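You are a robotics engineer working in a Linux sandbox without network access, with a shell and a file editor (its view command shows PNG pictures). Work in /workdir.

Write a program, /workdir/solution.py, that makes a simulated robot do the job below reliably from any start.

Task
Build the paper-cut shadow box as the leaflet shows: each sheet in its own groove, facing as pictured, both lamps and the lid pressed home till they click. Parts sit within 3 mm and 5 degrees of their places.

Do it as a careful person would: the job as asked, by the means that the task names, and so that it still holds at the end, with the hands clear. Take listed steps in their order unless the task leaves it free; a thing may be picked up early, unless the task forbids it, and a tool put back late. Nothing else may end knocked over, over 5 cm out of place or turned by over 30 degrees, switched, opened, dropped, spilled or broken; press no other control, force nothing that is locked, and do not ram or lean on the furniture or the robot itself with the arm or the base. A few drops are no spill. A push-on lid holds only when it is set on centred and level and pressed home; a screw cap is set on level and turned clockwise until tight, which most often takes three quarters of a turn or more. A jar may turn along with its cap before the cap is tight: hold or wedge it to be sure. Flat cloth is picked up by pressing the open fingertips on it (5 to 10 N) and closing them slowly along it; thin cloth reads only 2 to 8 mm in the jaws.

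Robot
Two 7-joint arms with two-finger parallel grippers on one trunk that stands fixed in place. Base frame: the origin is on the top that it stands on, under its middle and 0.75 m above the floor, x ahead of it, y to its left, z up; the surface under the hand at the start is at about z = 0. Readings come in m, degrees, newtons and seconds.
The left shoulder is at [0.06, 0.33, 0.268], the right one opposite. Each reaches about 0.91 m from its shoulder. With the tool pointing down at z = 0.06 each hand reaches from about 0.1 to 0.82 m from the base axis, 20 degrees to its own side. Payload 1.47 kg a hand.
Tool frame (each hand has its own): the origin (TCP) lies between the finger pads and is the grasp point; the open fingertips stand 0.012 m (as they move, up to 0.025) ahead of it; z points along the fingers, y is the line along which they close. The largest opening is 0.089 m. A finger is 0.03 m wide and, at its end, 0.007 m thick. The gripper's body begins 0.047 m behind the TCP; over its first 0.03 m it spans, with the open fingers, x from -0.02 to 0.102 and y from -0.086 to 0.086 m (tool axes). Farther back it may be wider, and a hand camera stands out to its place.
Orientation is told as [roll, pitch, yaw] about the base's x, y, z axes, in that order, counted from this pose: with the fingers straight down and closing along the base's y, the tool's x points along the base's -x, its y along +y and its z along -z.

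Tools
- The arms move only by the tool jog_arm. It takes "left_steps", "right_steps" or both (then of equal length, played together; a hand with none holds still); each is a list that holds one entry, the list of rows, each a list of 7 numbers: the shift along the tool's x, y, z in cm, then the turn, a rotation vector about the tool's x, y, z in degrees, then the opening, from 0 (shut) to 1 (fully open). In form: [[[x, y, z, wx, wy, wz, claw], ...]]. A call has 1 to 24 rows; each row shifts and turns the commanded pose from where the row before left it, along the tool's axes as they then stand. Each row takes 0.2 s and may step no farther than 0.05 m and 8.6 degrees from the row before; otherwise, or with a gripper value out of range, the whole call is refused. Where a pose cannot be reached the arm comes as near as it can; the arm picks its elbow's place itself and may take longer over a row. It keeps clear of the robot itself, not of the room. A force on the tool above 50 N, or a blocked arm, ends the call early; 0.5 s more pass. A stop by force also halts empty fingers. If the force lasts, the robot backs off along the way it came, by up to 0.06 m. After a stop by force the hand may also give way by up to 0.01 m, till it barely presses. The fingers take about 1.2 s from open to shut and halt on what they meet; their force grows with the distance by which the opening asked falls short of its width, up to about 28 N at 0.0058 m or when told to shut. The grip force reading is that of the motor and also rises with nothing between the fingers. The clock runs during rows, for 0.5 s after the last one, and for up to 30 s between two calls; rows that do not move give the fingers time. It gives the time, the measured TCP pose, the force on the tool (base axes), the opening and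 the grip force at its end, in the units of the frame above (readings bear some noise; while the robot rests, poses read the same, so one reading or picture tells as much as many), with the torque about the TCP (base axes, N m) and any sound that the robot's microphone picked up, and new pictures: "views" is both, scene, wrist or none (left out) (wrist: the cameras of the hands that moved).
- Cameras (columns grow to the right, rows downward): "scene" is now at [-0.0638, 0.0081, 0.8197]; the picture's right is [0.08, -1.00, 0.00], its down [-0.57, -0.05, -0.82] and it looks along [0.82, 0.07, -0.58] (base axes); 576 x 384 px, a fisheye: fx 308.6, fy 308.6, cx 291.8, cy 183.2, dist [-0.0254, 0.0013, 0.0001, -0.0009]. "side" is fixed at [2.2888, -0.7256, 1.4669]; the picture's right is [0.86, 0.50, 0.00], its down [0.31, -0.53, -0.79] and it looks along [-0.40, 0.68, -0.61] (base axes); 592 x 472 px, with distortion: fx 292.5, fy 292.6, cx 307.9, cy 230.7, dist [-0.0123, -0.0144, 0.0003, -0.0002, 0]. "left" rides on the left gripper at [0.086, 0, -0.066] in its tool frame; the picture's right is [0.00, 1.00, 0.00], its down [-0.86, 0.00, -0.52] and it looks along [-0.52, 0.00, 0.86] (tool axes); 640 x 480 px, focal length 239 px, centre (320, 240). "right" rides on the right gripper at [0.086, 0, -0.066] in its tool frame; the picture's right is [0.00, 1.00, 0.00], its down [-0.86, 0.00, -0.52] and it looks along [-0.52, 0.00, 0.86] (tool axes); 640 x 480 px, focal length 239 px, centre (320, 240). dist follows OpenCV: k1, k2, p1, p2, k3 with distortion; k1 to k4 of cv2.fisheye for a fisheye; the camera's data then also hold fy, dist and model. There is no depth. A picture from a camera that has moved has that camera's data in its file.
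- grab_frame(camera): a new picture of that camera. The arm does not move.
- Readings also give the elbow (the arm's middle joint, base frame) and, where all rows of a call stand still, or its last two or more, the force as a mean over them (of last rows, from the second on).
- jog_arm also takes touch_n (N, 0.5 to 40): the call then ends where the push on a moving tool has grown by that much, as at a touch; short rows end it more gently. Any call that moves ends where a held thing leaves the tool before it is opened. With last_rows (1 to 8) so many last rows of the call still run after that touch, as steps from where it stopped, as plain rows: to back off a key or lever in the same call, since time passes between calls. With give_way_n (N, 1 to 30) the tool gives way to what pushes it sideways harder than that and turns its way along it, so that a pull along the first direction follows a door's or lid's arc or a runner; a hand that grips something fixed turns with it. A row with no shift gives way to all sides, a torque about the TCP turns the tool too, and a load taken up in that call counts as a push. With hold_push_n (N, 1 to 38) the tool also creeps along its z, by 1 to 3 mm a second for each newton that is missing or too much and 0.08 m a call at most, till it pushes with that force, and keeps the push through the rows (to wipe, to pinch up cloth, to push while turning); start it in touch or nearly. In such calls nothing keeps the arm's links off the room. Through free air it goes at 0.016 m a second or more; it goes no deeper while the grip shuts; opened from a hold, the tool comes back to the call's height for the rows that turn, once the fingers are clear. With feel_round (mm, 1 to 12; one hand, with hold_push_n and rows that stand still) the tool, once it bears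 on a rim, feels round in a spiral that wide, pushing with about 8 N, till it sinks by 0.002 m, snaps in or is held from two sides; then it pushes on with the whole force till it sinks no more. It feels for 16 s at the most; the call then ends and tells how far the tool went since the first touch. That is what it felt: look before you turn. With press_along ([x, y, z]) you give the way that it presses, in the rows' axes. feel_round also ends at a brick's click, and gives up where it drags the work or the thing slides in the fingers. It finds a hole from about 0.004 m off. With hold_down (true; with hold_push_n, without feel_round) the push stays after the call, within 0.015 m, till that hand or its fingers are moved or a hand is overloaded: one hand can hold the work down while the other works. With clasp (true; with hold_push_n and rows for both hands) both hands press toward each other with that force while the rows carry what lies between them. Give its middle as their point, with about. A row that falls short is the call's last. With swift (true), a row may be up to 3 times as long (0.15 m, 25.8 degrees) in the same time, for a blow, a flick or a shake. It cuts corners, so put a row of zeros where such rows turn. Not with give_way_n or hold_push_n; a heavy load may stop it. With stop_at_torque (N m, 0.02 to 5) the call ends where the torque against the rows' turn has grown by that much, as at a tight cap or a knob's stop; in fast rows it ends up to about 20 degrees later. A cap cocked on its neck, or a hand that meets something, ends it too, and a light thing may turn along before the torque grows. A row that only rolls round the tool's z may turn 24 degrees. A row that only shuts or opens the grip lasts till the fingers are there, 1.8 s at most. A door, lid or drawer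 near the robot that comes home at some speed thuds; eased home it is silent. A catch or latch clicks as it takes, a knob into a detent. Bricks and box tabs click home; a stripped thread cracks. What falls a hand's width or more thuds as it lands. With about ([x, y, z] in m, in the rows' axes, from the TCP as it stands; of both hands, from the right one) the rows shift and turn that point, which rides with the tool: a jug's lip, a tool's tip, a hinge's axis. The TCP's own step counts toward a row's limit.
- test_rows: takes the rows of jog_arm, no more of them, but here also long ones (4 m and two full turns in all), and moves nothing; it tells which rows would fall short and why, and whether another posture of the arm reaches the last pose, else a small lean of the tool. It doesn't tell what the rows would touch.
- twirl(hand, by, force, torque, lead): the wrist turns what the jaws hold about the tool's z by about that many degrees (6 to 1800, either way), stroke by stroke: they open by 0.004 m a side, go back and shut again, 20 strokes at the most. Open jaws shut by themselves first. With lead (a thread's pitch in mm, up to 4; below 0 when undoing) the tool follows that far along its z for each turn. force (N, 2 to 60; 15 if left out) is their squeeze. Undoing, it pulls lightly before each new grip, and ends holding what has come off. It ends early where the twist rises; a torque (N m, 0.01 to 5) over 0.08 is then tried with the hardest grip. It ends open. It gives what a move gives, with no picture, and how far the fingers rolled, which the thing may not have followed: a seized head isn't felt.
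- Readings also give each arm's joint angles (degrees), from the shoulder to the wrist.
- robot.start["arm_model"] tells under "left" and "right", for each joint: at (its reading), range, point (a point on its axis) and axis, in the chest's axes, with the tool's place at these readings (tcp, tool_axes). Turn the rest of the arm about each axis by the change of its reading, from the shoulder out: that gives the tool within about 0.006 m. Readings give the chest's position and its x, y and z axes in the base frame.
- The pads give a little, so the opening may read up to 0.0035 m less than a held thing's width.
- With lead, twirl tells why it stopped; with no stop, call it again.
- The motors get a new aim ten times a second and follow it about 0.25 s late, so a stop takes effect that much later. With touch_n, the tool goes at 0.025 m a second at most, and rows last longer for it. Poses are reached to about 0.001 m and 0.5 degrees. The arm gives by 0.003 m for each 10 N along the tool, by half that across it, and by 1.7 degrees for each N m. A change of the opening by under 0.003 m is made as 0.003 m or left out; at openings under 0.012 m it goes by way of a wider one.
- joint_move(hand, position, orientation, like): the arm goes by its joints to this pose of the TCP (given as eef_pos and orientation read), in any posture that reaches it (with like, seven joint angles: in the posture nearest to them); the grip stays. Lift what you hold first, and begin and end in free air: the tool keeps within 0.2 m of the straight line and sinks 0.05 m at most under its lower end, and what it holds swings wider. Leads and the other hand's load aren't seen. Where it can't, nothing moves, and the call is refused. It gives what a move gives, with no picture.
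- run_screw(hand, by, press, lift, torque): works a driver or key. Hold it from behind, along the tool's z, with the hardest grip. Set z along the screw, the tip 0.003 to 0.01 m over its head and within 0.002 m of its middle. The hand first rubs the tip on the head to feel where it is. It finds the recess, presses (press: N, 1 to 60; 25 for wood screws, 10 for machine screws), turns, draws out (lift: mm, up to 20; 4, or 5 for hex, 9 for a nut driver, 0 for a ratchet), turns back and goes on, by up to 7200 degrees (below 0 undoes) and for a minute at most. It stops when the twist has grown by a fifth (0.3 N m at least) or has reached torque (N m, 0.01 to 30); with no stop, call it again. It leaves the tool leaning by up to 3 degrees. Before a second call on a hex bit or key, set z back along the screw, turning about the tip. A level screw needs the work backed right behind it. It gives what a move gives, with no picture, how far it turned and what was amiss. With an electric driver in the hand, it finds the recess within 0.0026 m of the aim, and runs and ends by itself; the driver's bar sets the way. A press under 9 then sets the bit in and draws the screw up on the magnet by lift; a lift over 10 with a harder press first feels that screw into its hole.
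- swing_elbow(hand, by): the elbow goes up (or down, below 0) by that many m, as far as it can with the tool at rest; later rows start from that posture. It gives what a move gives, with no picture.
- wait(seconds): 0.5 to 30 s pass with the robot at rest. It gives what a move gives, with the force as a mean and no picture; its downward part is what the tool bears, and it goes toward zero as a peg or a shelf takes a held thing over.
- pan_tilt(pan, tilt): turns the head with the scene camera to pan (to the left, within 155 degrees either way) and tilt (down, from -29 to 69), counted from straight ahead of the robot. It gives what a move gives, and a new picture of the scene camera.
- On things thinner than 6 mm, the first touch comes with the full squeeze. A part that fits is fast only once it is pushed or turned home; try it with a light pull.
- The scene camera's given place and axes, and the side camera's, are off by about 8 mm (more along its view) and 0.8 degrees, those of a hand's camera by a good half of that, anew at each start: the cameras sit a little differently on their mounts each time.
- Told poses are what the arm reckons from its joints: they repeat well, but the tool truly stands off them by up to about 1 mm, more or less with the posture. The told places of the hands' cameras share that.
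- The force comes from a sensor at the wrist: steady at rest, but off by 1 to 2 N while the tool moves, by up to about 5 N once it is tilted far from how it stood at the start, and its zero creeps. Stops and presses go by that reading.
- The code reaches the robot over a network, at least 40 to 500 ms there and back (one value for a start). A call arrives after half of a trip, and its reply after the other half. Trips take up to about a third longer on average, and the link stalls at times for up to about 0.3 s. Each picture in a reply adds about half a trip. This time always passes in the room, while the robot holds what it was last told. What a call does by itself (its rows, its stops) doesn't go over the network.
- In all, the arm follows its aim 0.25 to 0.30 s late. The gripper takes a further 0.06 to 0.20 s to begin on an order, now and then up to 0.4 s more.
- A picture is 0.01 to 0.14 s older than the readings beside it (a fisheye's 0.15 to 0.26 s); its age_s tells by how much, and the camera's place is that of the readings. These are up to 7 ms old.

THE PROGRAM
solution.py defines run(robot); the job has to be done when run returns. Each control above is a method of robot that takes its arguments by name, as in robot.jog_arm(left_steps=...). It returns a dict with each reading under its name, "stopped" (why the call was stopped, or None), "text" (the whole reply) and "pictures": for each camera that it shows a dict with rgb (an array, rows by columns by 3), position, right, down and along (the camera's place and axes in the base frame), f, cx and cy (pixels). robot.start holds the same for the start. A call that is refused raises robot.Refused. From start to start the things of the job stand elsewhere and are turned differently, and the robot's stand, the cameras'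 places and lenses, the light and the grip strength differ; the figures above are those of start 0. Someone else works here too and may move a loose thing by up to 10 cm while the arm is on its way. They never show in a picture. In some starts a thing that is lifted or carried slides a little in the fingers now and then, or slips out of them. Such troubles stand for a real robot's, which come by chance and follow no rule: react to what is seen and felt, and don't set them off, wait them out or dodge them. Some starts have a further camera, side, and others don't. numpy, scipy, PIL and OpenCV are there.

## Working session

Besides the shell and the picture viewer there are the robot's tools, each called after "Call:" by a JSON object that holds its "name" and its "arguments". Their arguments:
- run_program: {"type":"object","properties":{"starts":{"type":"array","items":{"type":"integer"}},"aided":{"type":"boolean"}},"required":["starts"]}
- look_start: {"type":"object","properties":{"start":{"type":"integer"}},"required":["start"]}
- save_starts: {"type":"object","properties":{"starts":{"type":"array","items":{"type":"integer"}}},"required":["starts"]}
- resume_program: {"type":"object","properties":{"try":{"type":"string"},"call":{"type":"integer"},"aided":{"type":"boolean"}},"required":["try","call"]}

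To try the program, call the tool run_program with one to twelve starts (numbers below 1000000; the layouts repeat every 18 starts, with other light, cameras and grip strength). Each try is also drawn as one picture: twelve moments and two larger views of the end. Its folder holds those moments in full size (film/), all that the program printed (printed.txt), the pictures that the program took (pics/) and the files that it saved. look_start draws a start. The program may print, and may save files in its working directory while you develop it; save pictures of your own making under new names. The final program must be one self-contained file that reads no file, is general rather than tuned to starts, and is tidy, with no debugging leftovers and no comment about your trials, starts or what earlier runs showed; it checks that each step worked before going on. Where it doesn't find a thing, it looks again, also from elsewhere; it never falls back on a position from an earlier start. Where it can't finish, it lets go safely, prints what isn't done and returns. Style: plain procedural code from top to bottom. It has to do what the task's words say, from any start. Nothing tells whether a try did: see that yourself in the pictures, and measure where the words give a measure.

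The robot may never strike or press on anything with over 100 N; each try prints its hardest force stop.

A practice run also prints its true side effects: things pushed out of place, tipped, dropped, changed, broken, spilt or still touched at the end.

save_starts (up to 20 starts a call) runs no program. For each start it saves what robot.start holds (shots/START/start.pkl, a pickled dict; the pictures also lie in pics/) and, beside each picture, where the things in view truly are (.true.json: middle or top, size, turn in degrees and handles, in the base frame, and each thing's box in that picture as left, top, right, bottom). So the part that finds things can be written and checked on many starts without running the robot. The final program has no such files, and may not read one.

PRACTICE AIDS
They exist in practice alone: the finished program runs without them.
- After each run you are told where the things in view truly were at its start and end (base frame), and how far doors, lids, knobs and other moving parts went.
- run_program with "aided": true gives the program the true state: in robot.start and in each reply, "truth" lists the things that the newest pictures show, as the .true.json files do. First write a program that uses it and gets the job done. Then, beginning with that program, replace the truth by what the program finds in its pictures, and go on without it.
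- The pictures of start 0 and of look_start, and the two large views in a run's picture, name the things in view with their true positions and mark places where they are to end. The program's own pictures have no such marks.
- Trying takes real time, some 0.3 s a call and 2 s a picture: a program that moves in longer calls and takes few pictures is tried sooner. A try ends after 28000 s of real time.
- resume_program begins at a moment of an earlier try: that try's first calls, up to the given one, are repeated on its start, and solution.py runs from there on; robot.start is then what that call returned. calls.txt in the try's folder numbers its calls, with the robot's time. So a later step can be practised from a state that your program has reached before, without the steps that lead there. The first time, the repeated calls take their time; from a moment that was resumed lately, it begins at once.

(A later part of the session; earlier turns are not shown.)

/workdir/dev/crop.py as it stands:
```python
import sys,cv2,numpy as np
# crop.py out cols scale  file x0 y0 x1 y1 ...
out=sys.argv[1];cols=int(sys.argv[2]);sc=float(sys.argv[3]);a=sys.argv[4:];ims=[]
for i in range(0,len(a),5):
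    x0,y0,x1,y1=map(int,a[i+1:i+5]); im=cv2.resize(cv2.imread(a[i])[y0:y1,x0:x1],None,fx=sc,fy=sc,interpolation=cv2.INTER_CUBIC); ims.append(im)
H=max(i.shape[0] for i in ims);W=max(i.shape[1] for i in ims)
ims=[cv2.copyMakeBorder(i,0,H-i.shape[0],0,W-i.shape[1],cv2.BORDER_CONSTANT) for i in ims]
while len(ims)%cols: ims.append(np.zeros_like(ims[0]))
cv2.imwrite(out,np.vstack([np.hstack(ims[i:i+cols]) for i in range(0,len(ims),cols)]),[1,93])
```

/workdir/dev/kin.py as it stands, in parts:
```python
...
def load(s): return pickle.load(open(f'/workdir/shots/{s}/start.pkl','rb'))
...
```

```bash
cd /workdir; cat > dev/fit.py <<'EOF'
import numpy as np, cv2, pickle
from scipy.spatial.transform import Rotation as Rot
np.set_printoptions(precision=4,suppress=True,linewidth=200)
R0=np.diag([-1.,1,-1])
def rot(rpy): return Rot.from_euler('xyz',rpy,degrees=True).as_matrix()@R0
def rv(v): return Rot.from_rotvec(v).as_matrix()
def Rz(a): return rv([0,0,a])
CAM_R=np.array([[0,1,0],[-0.8559,0,-0.5171],[-0.5171,0,0.8559]]).T; CAM_P=np.array([0.0863,0,-0.0664])
def mkview(pic,hand,r=None,use_eef=False):
    R=np.array([pic['right'],pic['down'],pic['along']]).T; u,_,vt=np.linalg.svd(R); R=u@vt; p=np.array(pic['position'])
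    if use_eef:
        Rt=rot(r[hand+'_orientation']); R=Rt@CAM_R; p=np.array(r[hand+'_eef_pos'])+Rt@CAM_P
    return dict(rgb=pic['rgb'],img=cv2.GaussianBlur(pic['rgb'].astype('f4'),(0,0),0.6),R=R,p=p,f=pic['f'],c=np.array([pic['cx'],pic['cy']]),hand=hand,r=r)
def loadview(f,hand,**k):
    d=pickle.load(open(f,'rb')); v=mkview(d['pic'],hand,d['r'],**k); v['name']=f; return v
def cam(v,m): return v['p']+v['R']@m[:3], v['R']@rv(m[3:6]), v['f']*(1+m[6])
def proj(v,m,P):
    p,R,f=cam(v,m); X=(P-p)@R; x=X[:,:2]/np.maximum(X[:,2:],1e-3)
    if len(m)>7: x=x*(1+m[7]*(x**2).sum(1,keepdims=True))
    return x*f+v['c']-0.5
def seg(a,b,n):
    a=np.array(a,float);b=np.array(b,float);t=(np.arange(n)+.5)/n
    return np.c_[a+(b-a)*t[:,None],np.tile((b-a)/np.linalg.norm(b-a),(n,1))]
def circ(c,r,n):
    a=(np.arange(n)+.5)/n*2*np.pi
    return np.c_[np.array(c)+r*np.c_[np.cos(a),np.sin(a),0*a],-np.sin(a),np.cos(a),0*a]
def hidden(eye,P,boxes,eps=3e-4):
    d=P-eye; h=np.zeros(len(P),bool)
    with np.errstate(all='ignore'):
        for lo,hi in boxes:
            a=(np.array(lo)+eps-eye)/d;b=(np.array(hi)-eps-eye)/d
            t0=np.minimum(a,b).max(1);t1=np.maximum(a,b).min(1)
            h|=(t0<t1)&(t0<1)&(t1>0)
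    return h
def search(v,uv,nrm,L,thr=3):
    s=np.arange(-L-1,L+1.01,.5); tg=np.c_[-nrm[:,1],nrm[:,0]]; prof=0
    for k in (-1,0,1):
        g=(uv[:,None]+k*tg[:,None]+s[None,:,None]*nrm[:,None]).astype('f4')
        prof=prof+cv2.remap(v['img'],g[...,0],g[...,1],cv2.INTER_CUBIC,borderMode=cv2.BORDER_REPLICATE)/3
    G=np.linalg.norm(prof[:,2:]-prof[:,:-2],axis=2); s=s[1:-1]
    pk=(G[:,1:-1]>=G[:,:-2])&(G[:,1:-1]>G[:,2:])
    sc=np.where(pk,np.sqrt(G[:,1:-1])*np.exp(-.5*(s[1:-1]/L)**2*2),0); i=sc.argmax(1)+1; a=np.arange(len(uv))
    l,c,r=G[a,i-1],G[a,i],G[a,i+1]
    off=s[i]+.25*(l-r)/np.minimum(l-2*c+r,-1e-6)
    return off,np.where(sc.max(1)>0,c,0)
def fingers(v):
    g=v['img'].max(2); m=(g<75).astype('u1'); m[:230]=0
    m=cv2.morphologyEx(m,cv2.MORPH_OPEN,np.ones((7,7),'u1'))
    m[400:]=1
    return cv2.dilate(m,np.ones((15,15),'u1'))>0
def solve(x0,free,scene,views,Ls=(8,5,3,2,2,1.5,1.5),prior=None,verbose=True,thr=6,draw=None):
    """scene(x,v)->(samples Nx6 world, mount, hiddenfn)"""
    x=dict(x0); keys=list(free)
    for L in Ls:
        obs=[]
        for v in views:
            E,m,hid=scene(x,v); p,R,f=cam(v,m)
            uv=proj(v,m,E[:,:3]); t=proj(v,m,E[:,:3]+1e-4*E[:,3:6])-uv; tl=np.linalg.norm(t,axis=1); t/=tl[:,None]+1e-12; nrm=np.c_[-t[:,1],t[:,0]]
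            ok=((E[:,:3]-p)@R[:,2]>.02)&(uv>6).all(1)&(uv<[634,474]).all(1)&~hid(p)
            if 'mask' not in v: v['mask']=fingers(v)
            i=np.where(ok)[0]; i=i[~v['mask'][uv[i,1].astype(int),uv[i,0].astype(int)]]
            if not len(i): continue
            off,G=search(v,uv[i],nrm[i],L); k=G>thr
            obs.append((v,i[k],uv[i[k]]+off[k,None]*nrm[i[k]],nrm[i[k]],np.minimum(G[k]/20,1)))
        def res(x):
            out=[]
            for v,i,q,n,w in obs:
                E,m,_=scene(x,v); out.append(((proj(v,m,E[i,:3])-q)*n).sum(1))
            return np.concatenate(out)
        W=np.concatenate([o[4] for o in obs])
        r=res(x); J=np.array([(res({**x,k:x[k]+1e-5})-r)/1e-5 for k in keys]).T
        dx=np.zeros(len(keys)); P=np.array([1/(prior or {}).get(k,.02)**2 for k in keys]); cur=np.array([x[k]-x0[k] for k in keys])
        for it in range(8):
            e=r+J@dx; w=W/(1+(e/max(L/4,.4))**2)
            H=J.T@(J*w[:,None])+np.diag(P); dx=-np.linalg.solve(H,J.T@(w*r)+P*cur)
        for k,d in zip(keys,dx): x[k]+=d
    e=res(x); sd=np.sqrt(np.diag(np.linalg.inv(H)))*.4
    if verbose:
        print('n',len(e),'mad',np.median(abs(e)),'in',np.mean(abs(e)<.7))
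        print('  '.join(f'{k}={x[k]*1000:.2f}({s*1000:.2f})' for k,s in zip(keys,sd) if not k.startswith('v')))
    if draw:
        k=0
        for v,i,q,n,w in obs:
            E,m,_=scene(x,v); uv=proj(v,m,E[i,:3]); ee=e[k:k+len(i)]; k+=len(i)
            im=cv2.resize(v['rgb'][:,:,::-1],None,fx=3,fy=3,interpolation=cv2.INTER_CUBIC)
            for a,b in zip(uv,ee): cv2.circle(im,tuple(int(u) for u in (a+.5)*3),1,(0,255,0) if abs(b)<.6 else (0,0,255),-1)
            cv2.imwrite(f"view/{draw}_{v['name'].split('_')[-1][:-4]}.png",im)
            if verbose: print(v['name'][-8:],len(i),round(np.median(abs(ee)),2),end='; ')
        print()
    return x
EOF
cat > dev/m_frame.py <<'EOF'
import sys,glob; sys.path.insert(0,'dev')
from fit import *
def frame(x):
    E=[];B=[];A,W,H=x['A'],x['W'],x['H'];wi=x['wi'];tf=x['tf'];nb=-A+x['tb']
    for s in(1,-1):
        for w in (W,wi): E.append(seg([-A,s*w,H],[A,s*w,H],30))
        for n in(-A,A): E+= [seg([n,s*wi,H],[n,s*W,H],3),seg([n,s*W,0],[n,s*W,H],15)]
        E+=[seg([-A,s*W,0],[A,s*W,0],15),seg([nb,s*wi,tf],[nb,s*wi,H],15),seg([-A,s*wi,tf],[-A,s*wi,H],15)]
        B.append(([-A,min(s*wi,s*W),0],[A,max(s*wi,s*W),H]))
        wr=x['wr']
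        for i in range(8):
            c=x['n0']+i*x['pitch']; zr=x['zr']
            E+=[seg([c-x['a'],s*wr,zr],[c+x['a'],s*wr,zr],2)]
            for t in(1,-1):
                E+=[seg([c+t*x['a'],s*wr,zr],[c+t*x['a'],s*wi,zr],2),seg([c+t*x['b'],s*wr,tf+.005],[c+t*x['b'],s*wr,x['zc']-.003],12),seg([c+t*x['b'],s*wr,x['zc']],[c+t*x['a'],s*wr,zr],2)]
            B+=[([c-x['b'],min(s*wi,s*wr),0],[c+x['b'],max(s*wi,s*wr),x['zc']]),([c-x['a'],min(s*wi,s*wr),0],[c+x['a'],max(s*wi,s*wr),zr])]
        E+=[circ([x['sn'],s*x['sw'],x['sz']],x['ro'],24),circ([x['sn'],s*x['sw'],x['sz']],x['ri'],16)]
    E+=[seg([-A,-wi,x['Hb']],[-A,wi,x['Hb']],30),seg([nb,-wi,x['Hb']],[nb,wi,x['Hb']],30),seg([nb,-wi,tf],[nb,wi,tf],20),seg([A,-wi,tf],[A,wi,tf],20),seg([-A,-W,0],[-A,W,0],20),seg([A,-W,0],[A,W,0],20)]
    B+=[([-A,-wi,0],[nb,wi,H]),([-A,-W,0],[A,W,tf])]
    return np.vstack(E),B
cache={}
def scene(x,v):
    key=tuple(x[k] for k in G)
    if key not in cache: cache.clear(); cache[key]=frame(x)
    E,B=cache[key]; R=Rz(x['yaw']); o=np.array([x['x'],x['y'],x['z']])
    m=np.array([x[v['hand'][0]+str(i)] for i in range(8)])
    return np.c_[E[:,:3]@R.T+o,E[:,3:]@R.T],m,lambda p:hidden((p-o)@R,E[:,:3],B)
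G=dict(A=.07,W=.085,H=.124,Hb=.124,wi=.073,tf=.01,tb=.006,wr=.068,n0=-.020,pitch=.012,zr=.12,zc=.114,a=.0025,b=.0042,sn=-.046,sw=.035,sz=.022,ro=.0125,ri=.0075)
if __name__=='__main__':
  for eef in (False,True):
    V=[loadview(f,'left',use_eef=eef) for f in sorted(glob.glob('runs/003_start9/x_L*.pkl'))[:14]]
    x=dict(G,x=.51,y=.051,z=.012,yaw=np.radians(3),**{h+str(i):0 for h in'lr' for i in range(8)}); x['l2']=.006
    P=['x','y','z','yaw']+['l'+str(i) for i in range(6)]
    x=solve(x,P,scene,V,Ls=(12,8,6,4))
    x=solve(x,P+[k for k in G if k not in('A','W','H')],scene,V,Ls=(4,3,3,2,2,1.5,1.5))
    x=solve(x,P+['l6','l7']+list(G),scene,V,Ls=(2,1.5,1.5),draw='fr')
EOF
python3 dev/m_frame.py
```

```text
n 8843 mad 0.8792610242571752 in 0.42135022051340043
x=510.42(0.01)  y=51.15(0.01)  z=11.68(0.03)  yaw=57.13(0.12)  l0=-1.95(0.02)  l1=-2.64(0.02)  l2=5.79(0.02)  l3=5.90(0.11)  l4=-10.09(0.12)  l5=1.99(0.12)
n 8859 mad 0.19594368240876264 in 0.879105993904504
x=510.64(0.01)  y=51.15(0.01)  z=11.56(0.03)  yaw=58.19(0.12)  l0=-2.06(0.02)  l1=-2.83(0.02)  l2=5.78(0.02)  l3=5.13(0.10)  l4=-10.04(0.11)  l5=2.81(0.11)  Hb=124.10(0.03)  wi=73.21(0.01)  tf=12.51(0.08)  tb=5.87(0.02)  wr=68.13(0.01)  n0=-24.78(0.02)  pitch=13.01(0.00)  zr=123.99(0.04)  zc=120.10(0.09)  a=4.46(0.02)  b=6.50(0.01)  sn=-43.99(0.03)  sw=36.03(0.02)  sz=23.58(0.08)  ro=13.12(0.02)  ri=8.28(0.02)
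n 8826 mad 0.1911813298741638 in 0.8835259460684342
x=510.62(0.01)  y=51.14(0.01)  z=11.23(0.59)  yaw=58.16(0.12)  l0=-2.05(0.02)  l1=-2.87(0.03)  l2=5.90(0.06)  l3=5.05(0.14)  l4=-10.14(0.11)  l5=2.82(0.11)  l6=-0.00(0.33)  l7=-0.49(0.26)  A=69.90(0.02)  W=84.84(0.02)  H=124.49(0.59)  Hb=124.47(0.59)  wi=73.10(0.02)  tf=12.99(0.60)  tb=5.85(0.02)  wr=68.11(0.01)  n0=-24.76(0.02)  pitch=13.01(0.00)  zr=124.29(0.59)  zc=120.60(0.60)  a=4.48(0.02)  b=6.50(0.01)  sn=-43.96(0.03)  sw=36.02(0.02)  sz=23.87(0.60)  ro=13.12(0.02)  ri=8.27(0.02)
_L00.pkl 849 0.22; _L01.pkl 805 0.18; _L02.pkl 721 0.16; _L03.pkl 841 0.13; _L04.pkl 764 0.15; _L05.pkl 736 0.19; _L06.pkl 559 0.19; _L07.pkl 80 0.35; _L08.pkl 481 0.23; _L09.pkl 620 0.16; _L10.pkl 821 0.23; _L11.pkl 880 0.23; _L12.pkl 472 0.18; _L13.pkl 197 0.55; 
n 8836 mad 0.900318786146219 in 0.4182888184698959
x=509.85(0.01)  y=50.84(0.01)  z=11.47(0.03)  yaw=56.40(0.12)  l0=-2.22(0.02)  l1=-2.65(0.02)  l2=5.91(0.02)  l3=6.49(0.11)  l4=-8.03(0.12)  l5=0.91(0.12)
n 8860 mad 0.21300805103169967 in 0.8783295711060948
x=510.00(0.01)  y=50.84(0.01)  z=11.19(0.03)  yaw=56.65(0.11)  l0=-2.38(0.02)  l1=-2.86(0.02)  l2=6.00(0.02)  l3=5.83(0.10)  l4=-8.22(0.11)  l5=1.89(0.10)  Hb=124.12(0.03)  wi=73.13(0.01)  tf=12.50(0.08)  tb=5.85(0.02)  wr=68.22(0.01)  n0=-24.81(0.02)  pitch=13.03(0.00)  zr=123.83(0.03)  zc=119.94(0.09)  a=4.47(0.01)  b=6.51(0.01)  sn=-44.07(0.03)  sw=36.09(0.02)  sz=23.36(0.08)  ro=13.15(0.02)  ri=8.31(0.02)
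n 8842 mad 0.20875831139333634 in 0.8800045238633794
x=509.99(0.01)  y=50.84(0.01)  z=17.24(0.66)  yaw=56.61(0.11)  l0=-2.37(0.02)  l1=-2.89(0.03)  l2=6.15(0.06)  l3=5.73(0.14)  l4=-8.28(0.11)  l5=1.95(0.10)  l6=-0.42(0.33)  l7=-0.57(0.25)  A=69.89(0.02)  W=85.01(0.02)  H=117.90(0.66)  Hb=118.15(0.66)  wi=73.12(0.02)  tf=6.67(0.67)  tb=5.82(0.02)  wr=68.21(0.01)  n0=-24.80(0.02)  pitch=13.03(0.00)  zr=117.77(0.66)  zc=113.91(0.67)  a=4.48(0.01)  b=6.50(0.01)  sn=-44.05(0.03)  sw=36.09(0.02)  sz=17.31(0.67)  ro=13.14(0.02)  ri=8.31(0.02)
_L00.pkl 854 0.34; _L01.pkl 801 0.21; _L02.pkl 721 0.15; _L03.pkl 840 0.22; _L04.pkl 767 0.23; _L05.pkl 747 0.24; _L06.pkl 560 0.16; _L07.pkl 80 0.51; _L08.pkl 481 0.14; _L09.pkl 621 0.25; _L10.pkl 825 0.17; _L11.pkl 877 0.18; _L12.pkl 474 0.17; _L13.pkl 194 0.25; 
```

View /workdir/view/fr_L08.png

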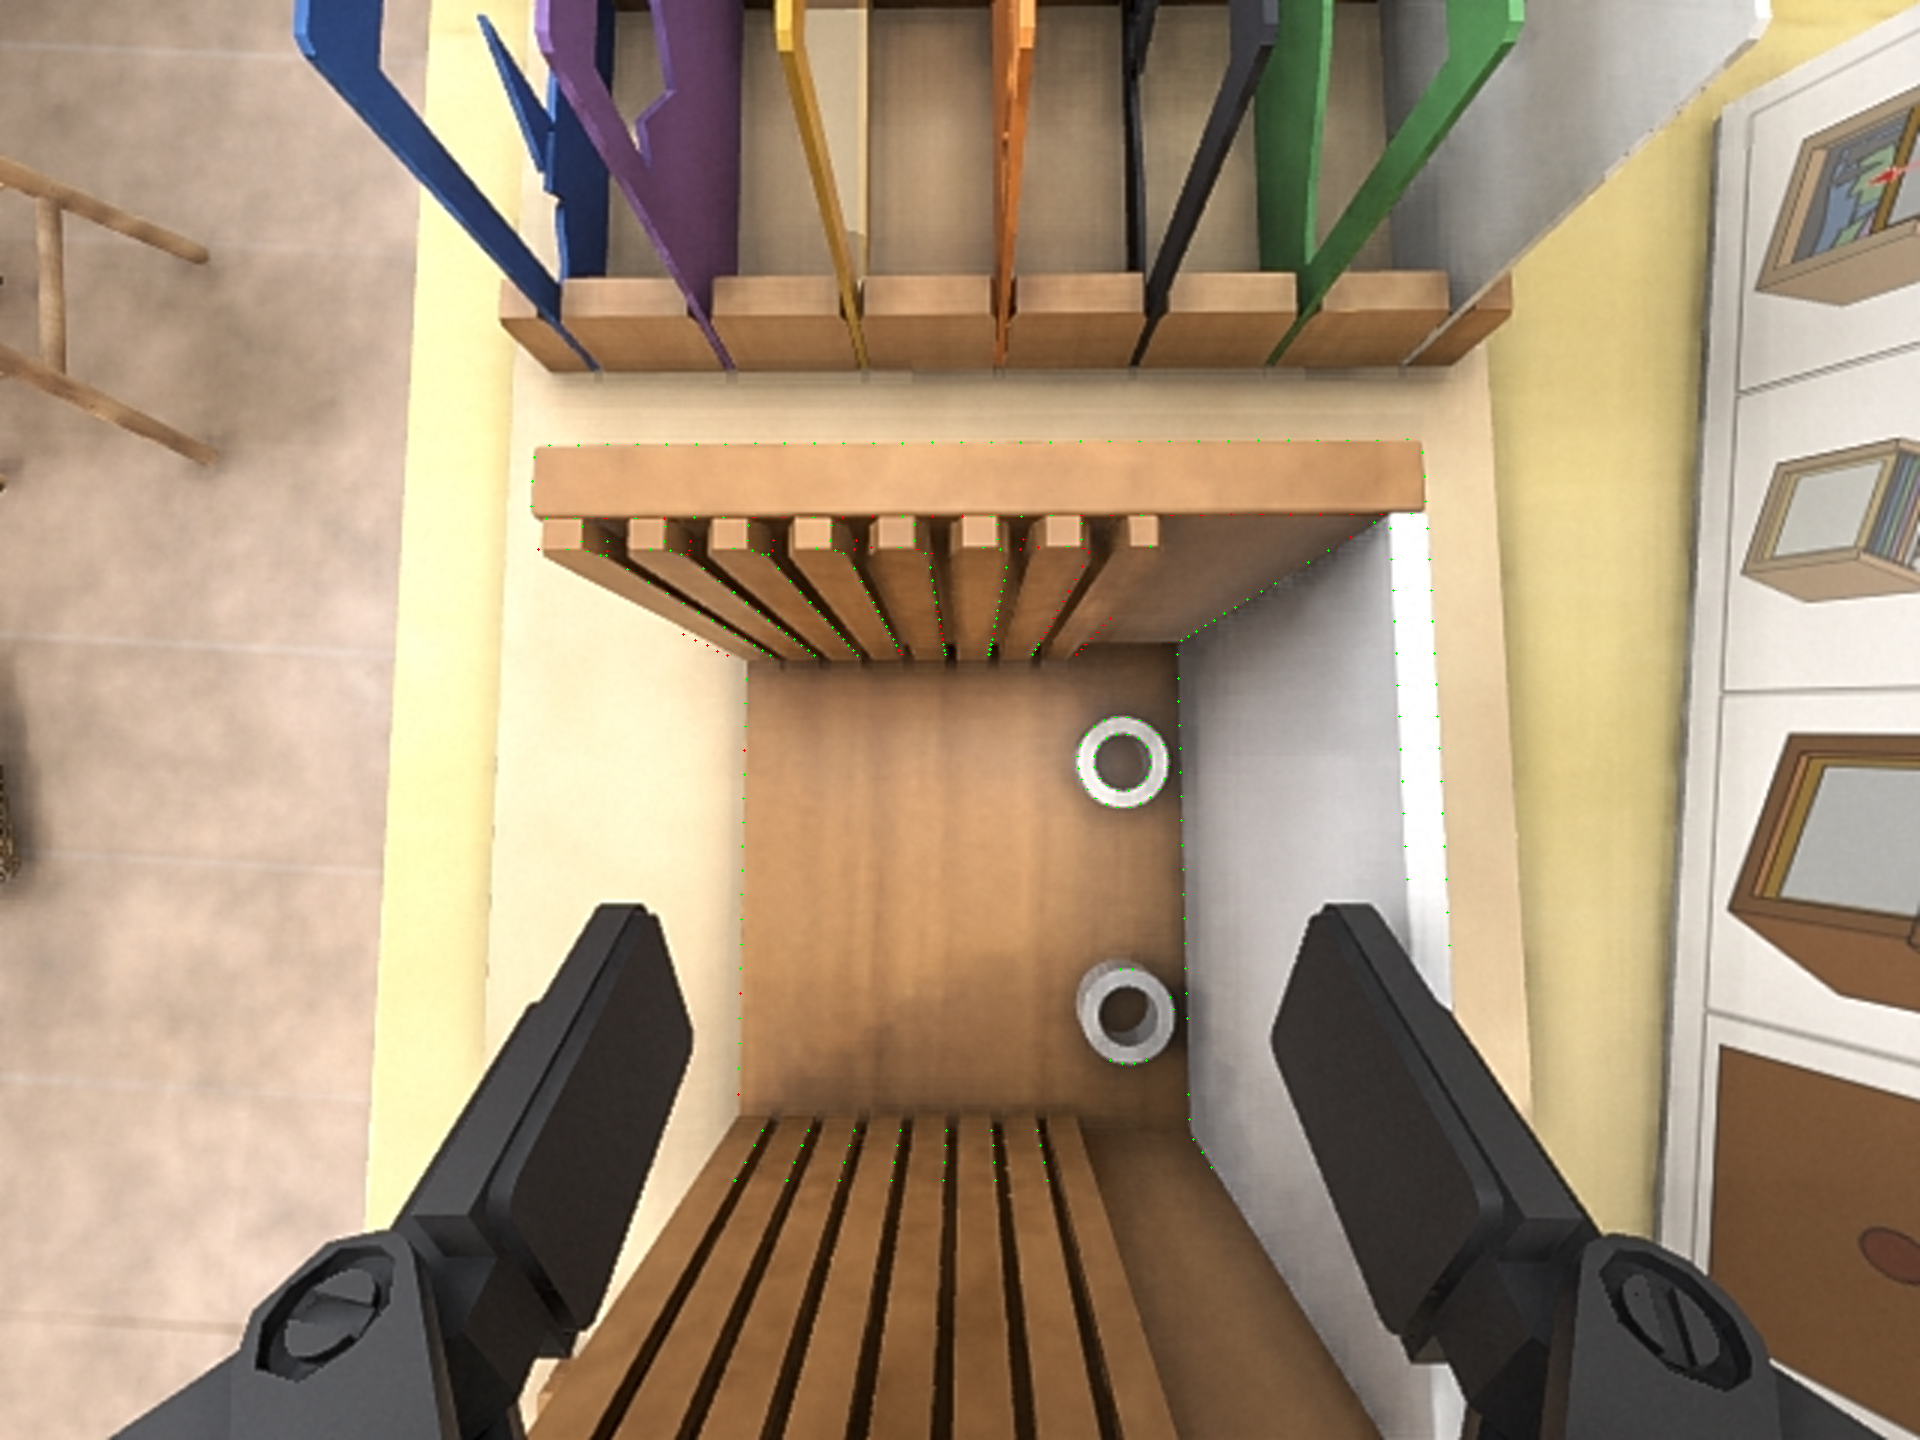

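```bash
cd /workdir; python3 - <<'EOF'
s=open('dev/m_frame.py').read()
a=s.index("        for i in range(8):\n            c=");b=s.index("        E+=[circ(")
s=s[:a]+'''        zr=x['zr']
        for i in range(8):
            c=x['g0']+i*x['pitch']; lo=c-x['pitch']+x['b']; hi=c-x['b']; lt=c-x['pitch']+x['a']; ht=c-x['a']
            if i==0: lo=x['e0']; lt=x['e0t']
            if i==7: hi=x['e1']; ht=x['e1t']
            E+=[seg([lt,s*wr,zr],[ht,s*wr,zr],2)]
            for u,ut in((lo,lt),(hi,ht)):
                E+=[seg([ut,s*wr,zr],[ut,s*wi,zr],2),seg([u,s*wr,tf+.005],[u,s*wr,x['zc']-.003],12),seg([u,s*wr,x['zc']],[ut,s*wr,zr],2)]
            B+=[([lo,min(s*wi,s*wr),0],[hi,max(s*wi,s*wr),x['zc']]),([lt,min(s*wi,s*wr),0],[ht,max(s*wi,s*wr),zr])]
'''+s[b:]
s=s.replace("n0=-.020,pitch=.012,zr=.12,zc=.114,a=.0025,b=.0042,sn=-.046,sw=.035,sz=.022,ro=.0125,ri=.0075","g0=-.020,pitch=.013,zr=.122,zc=.116,a=.0037,b=.0018,e0=-.030,e0t=-.028,e1=.069,e1t=.068,sn=-.044,sw=.036,sz=.0236,ro=.013,ri=.0083").replace("tf=.01,","tf=.012,")
s=s.replace("for eef in (False,True)","for eef in (False,)").replace("Ls=(4,3,3,2,2,1.5,1.5)","Ls=(3,2,2,1.5,1.5)").replace("P+['l6','l7']+list(G)","P+[k for k in G if k!='H']")
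open('dev/m_frame.py','w').write(s)
EOF
python3 dev/m_frame.py; python3 dev/crop.py view/a.jpg 1 1.8 view/fr_L08.png 500 400 1500 700 view/fr_L11.png 250 130 850 600
```

```text
n 9461 mad 0.32194501300623357 in 0.759750554909629
x=510.74(0.01)  y=51.16(0.01)  z=12.11(0.02)  yaw=58.10(0.10)  l0=-2.10(0.02)  l1=-2.96(0.02)  l2=5.82(0.02)  l3=4.54(0.09)  l4=-9.92(0.10)  l5=3.06(0.10)
n 9377 mad 0.18814254417740844 in 0.9182041164551562
x=510.62(0.01)  y=51.14(0.01)  z=11.50(0.03)  yaw=58.03(0.11)  l0=-2.10(0.02)  l1=-2.87(0.02)  l2=5.83(0.02)  l3=5.05(0.10)  l4=-9.94(0.10)  l5=3.06(0.10)  Hb=124.10(0.03)  wi=73.22(0.01)  tf=12.54(0.08)  tb=5.88(0.02)  wr=68.10(0.01)  g0=-19.97(0.02)  pitch=13.02(0.00)  zr=124.10(0.03)  zc=120.53(0.07)  a=3.69(0.01)  b=1.68(0.01)  e0=-29.91(0.03)  e0t=-28.08(0.04)  e1=69.97(0.03)  e1t=68.18(0.05)  sn=-43.97(0.03)  sw=36.03(0.02)  sz=23.61(0.08)  ro=13.12(0.02)  ri=8.28(0.02)
n 9379 mad 0.18389774044743545 in 0.9211003305256424
x=510.61(0.01)  y=51.13(0.01)  z=11.70(0.04)  yaw=58.00(0.11)  l0=-2.09(0.02)  l1=-2.89(0.02)  l2=5.93(0.02)  l3=5.06(0.10)  l4=-9.99(0.10)  l5=3.08(0.10)  A=69.88(0.01)  W=84.81(0.02)  Hb=123.95(0.04)  wi=73.09(0.02)  tf=12.52(0.09)  tb=5.85(0.02)  wr=68.09(0.01)  g0=-19.95(0.02)  pitch=13.01(0.00)  zr=123.84(0.04)  zc=120.28(0.07)  a=3.69(0.01)  b=1.68(0.01)  e0=-29.89(0.03)  e0t=-28.06(0.04)  e1=69.96(0.03)  e1t=68.16(0.05)  sn=-43.96(0.03)  sw=36.02(0.02)  sz=23.34(0.08)  ro=13.12(0.02)  ri=8.28(0.02)
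_L00.pkl 869 0.2; _L01.pkl 859 0.19; _L02.pkl 766 0.19; _L03.pkl 879 0.14; _L04.pkl 836 0.14; _L05.pkl 794 0.19; _L06.pkl 590 0.17; _L07.pkl 80 0.32; _L08.pkl 512 0.21; _L09.pkl 662 0.15; _L10.pkl 883 0.2; _L11.pkl 919 0.22; _L12.pkl 495 0.21; _L13.pkl 235 0.49; 
```

View /workdir/view/a.jpg

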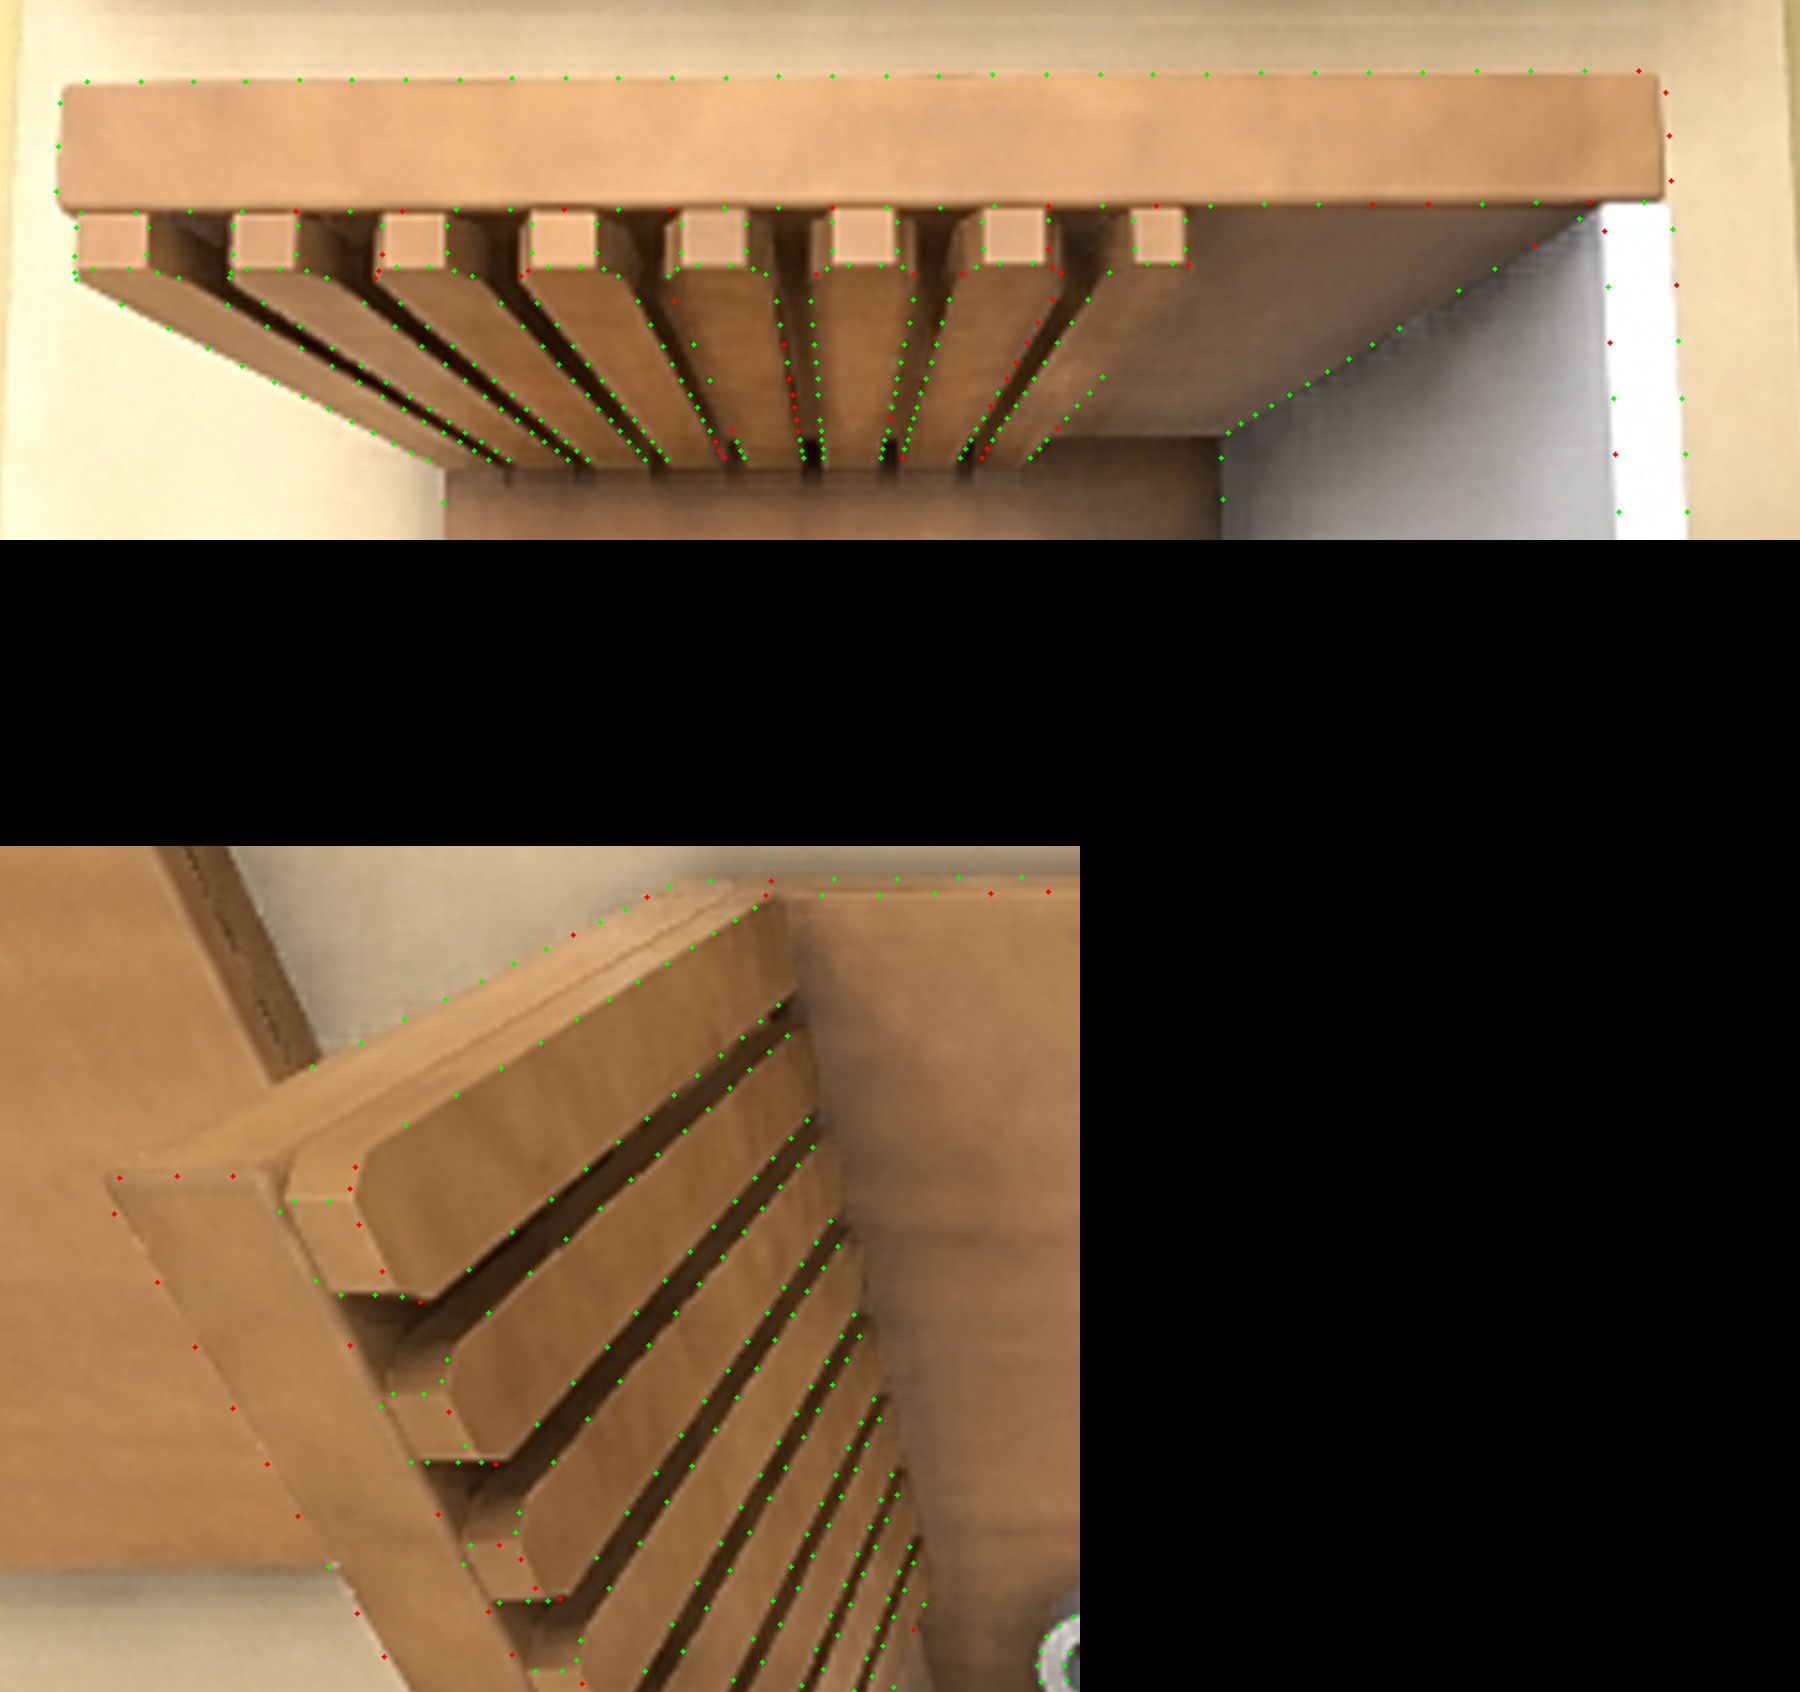

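```bash
cd /workdir; cat > dev/m_rest.py <<'EOF'
import sys,glob; sys.path.insert(0,'dev')
from fit import *
M=np.array([-2.09,-2.88,5.85,5.05,-9.97,3.07,0,0])/1000
D='runs/003_start9/x_'
def sil(eye,c,r,z0,z1,n):
    d=np.array([eye[0]-c[0],eye[1]-c[1],0]);L=np.linalg.norm(d);d/=L;t=np.array([-d[1],d[0],0]);k=r/L
    return np.vstack([seg(np.r_[c,z0]+r*(k*d+s*np.sqrt(1-k*k)*t),np.r_[c,z1]+r*(k*d+s*np.sqrt(1-k*k)*t),n) for s in(1,-1)])
def facing(eye,E,c): return ((E[:,:2]-c)*(eye[:2]-E[:,:2])).sum(1)>0
def lamp(x,v):
    p,_,_=cam(v,M);Es=[];H=[]
    for k in'ab':
        c=np.array([x[k+'x'],x[k+'y']])
        for E,mode in[(sil(p,c,x['r1'],.03,.055,10),0),(sil(p,c,x['r2'],.066,.1,12),0),(sil(p,c,x['rh'],.013,.021,3),0),(circ([*c,x['zj']],x['r2'],24),1),(circ([*c,x['zt']],x['rt'],24),-1),(circ([*c,x['z0']],x['rh'],24),1),(circ([*c,x['zb']],x['r1'],24),1)]:
            Es.append(E);f=facing(p,E,c);H.append(np.zeros(len(E),bool) if mode==0 else ~f if mode==1 else f)
    return np.vstack(Es),M,lambda p:np.concatenate(H)
V=[loadview(D+n+'.pkl','left') for n in['lamp0','lamp1','lid0','L07','L09','L10','L11','L01']]
x=dict(ax=.3795,ay=.2335,bx=.3745,by=.3233,r1=.010,r2=.011,rh=.013,zj=.06,zt=.109,rt=.009,z0=.012,zb=.025)
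x=solve(x,['ax','ay','bx','by'],lamp,V,Ls=(4,3))
x=solve(x,list(x),lamp,V,Ls=(4,3,2,2,1.5),draw='la')
def lid(x,v):
    p,_,_=cam(v,M);R=Rz(x['yaw']);o=np.array([x['x'],x['y'],0]);e=(p-o)@R;A,W=x['A'],x['W']
    C=[(-A,-W),(A,-W),(A,W),(-A,W)];E=[]
    for i in range(4):
        for z in(x['zt'],x['z0']): E.append(seg([*C[i],z],[*C[i-1],z],25))
    E=np.vstack(E);h=hidden(e,E[:,:3],[([-A,-W,x['z0']],[A,W,x['zt']])])
    K=[sil(e,np.zeros(2),x['rk'],x['zt']+.002,x['zk']-.003,4),circ([0,0,x['zk']],x['rkt'],24),circ([0,0,x['zt']],x['rk'],24)]
    h=np.r_[h,np.zeros(8,bool),facing(e,K[1],np.zeros(2)),~facing(e,K[2],np.zeros(2))];E=np.vstack([E]+K)
    return np.c_[E[:,:3]@R.T+o,E[:,3:]@R.T],M,lambda p:h
V=[loadview(D+n+'.pkl','left') for n in['lamp0','lid0','L07','L09','L06','L01','L00']]
x=dict(x=.5465,y=.288,yaw=.058,A=.076,W=.091,zt=.028,z0=.012,rk=.012,zk=.05,rkt=.011)
x=solve(x,list(x),lid,V,Ls=(5,4,3,2,2,1.5),draw='li')
def rack(x,v):
    p,_,_=cam(v,M);R=Rz(x['yaw']);o=np.array([x['x'],x['y'],0]);e=(p-o)@R;E=[];B=[]
    for i in range(7):
        c=(i-3)*x['pitch'];t=x['t'];W=x['W'];zt=x['zt']
        for s in(1,-1):
            E+=[seg([c+s*t,-W,zt],[c+s*t,W,zt],20),seg([c-t,s*W,zt],[c+t,s*W,zt],1),seg([c-t,s*W,.045],[c-t,s*W,zt],10),seg([c+t,s*W,.045],[c+t,s*W,zt],10)]
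        B.append(([c-t,-W,0],[c+t,W,zt]))
    for s in(1,-1):
      for i in range(6):
        a=(i-3)*x['pitch']+x['sl'];b=a+x['pitch']-2*x['sl']
        for w in(x['ro'],x['ri']): E+=[seg([a,s*w,x['zr']],[b,s*w,x['zr']],5),seg([a,s*w,.012],[b,s*w,.012],5)]
        for n in(a,b): E+=[seg([n,s*x['ro'],x['zr']],[n,s*x['ri'],x['zr']],3)]
        B.append(([a,min(s*x['ro'],s*x['ri']),0],[b,max(s*x['ro'],s*x['ri']),x['zr']]))
    E=np.vstack(E)
    return np.c_[E[:,:3]@R.T+o,E[:,3:]@R.T],M,lambda p:hidden(e,E[:,:3],B)
V=[loadview(D+n+'.pkl','left') for n in['L12','L13','L14','L08','L01','L00','L02']]
x=dict(x=.5145,y=-.1895,yaw=.058,pitch=.045,t=.0015,W=.072,zt=.122,sl=.003,ro=.072,ri=.058,zr=.042)
x=solve(x,list(x),rack,V,Ls=(4,3,2,2,1.5,1.5),draw='ra')
EOF
python3 dev/m_rest.py; python3 dev/crop.py view/a.jpg 2 1.2 view/la_lamp1.png 650 600 1300 1100 view/li_lid0.png 650 450 1300 1100 view/ra_L14.png 500 270 1200 950 view/li_L07.png 500 400 1200 950
```

```text
n 1394 mad 0.585822056883625 in 0.5674318507890961
ax=379.67(0.03)  ay=233.69(0.02)  bx=374.48(0.04)  by=323.73(0.03)
n 1384 mad 0.21996933233461147 in 0.9429190751445087
ax=379.97(0.04)  ay=233.55(0.02)  bx=374.76(0.05)  by=323.56(0.04)  r1=10.83(0.03)  r2=10.50(0.02)  rh=12.68(0.05)  zj=62.49(0.06)  zt=109.45(0.07)  rt=9.25(0.08)  z0=12.02(0.09)  zb=24.96(0.07)
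amp0.pkl 193 0.14; amp1.pkl 184 0.26; lid0.pkl 175 0.24; _L07.pkl 152 0.19; _L09.pkl 136 0.14; _L10.pkl 193 0.3; _L11.pkl 184 0.18; _L01.pkl 167 0.37; 
n 922 mad 0.20990677972342237 in 0.8568329718004338
x=547.20(0.03)  y=288.78(0.05)  yaw=58.39(0.43)  A=75.58(0.04)  W=90.83(0.04)  zt=26.15(0.09)  z0=11.34(0.17)  rk=10.62(0.07)  zk=48.36(0.21)  rkt=12.89(0.07)
amp0.pkl 100 0.27; lid0.pkl 133 0.4; _L07.pkl 155 0.21; _L09.pkl 136 0.12; _L06.pkl 63 0.13; _L01.pkl 154 0.43; _L00.pkl 181 0.15; 
n 3153 mad 0.22130684557534852 in 0.9289565493181098
x=514.41(0.01)  y=-189.50(0.04)  yaw=57.16(0.14)  pitch=45.10(0.01)  t=1.31(0.01)  W=71.91(0.04)  zt=122.01(0.04)  sl=3.80(0.03)  ro=72.02(0.04)  ri=60.13(0.04)  zr=42.17(0.06)
_L12.pkl 496 0.16; _L13.pkl 504 0.35; _L14.pkl 552 0.26; _L08.pkl 256 0.31; _L01.pkl 507 0.22; _L00.pkl 571 0.16; _L02.pkl 267 0.23; 
```

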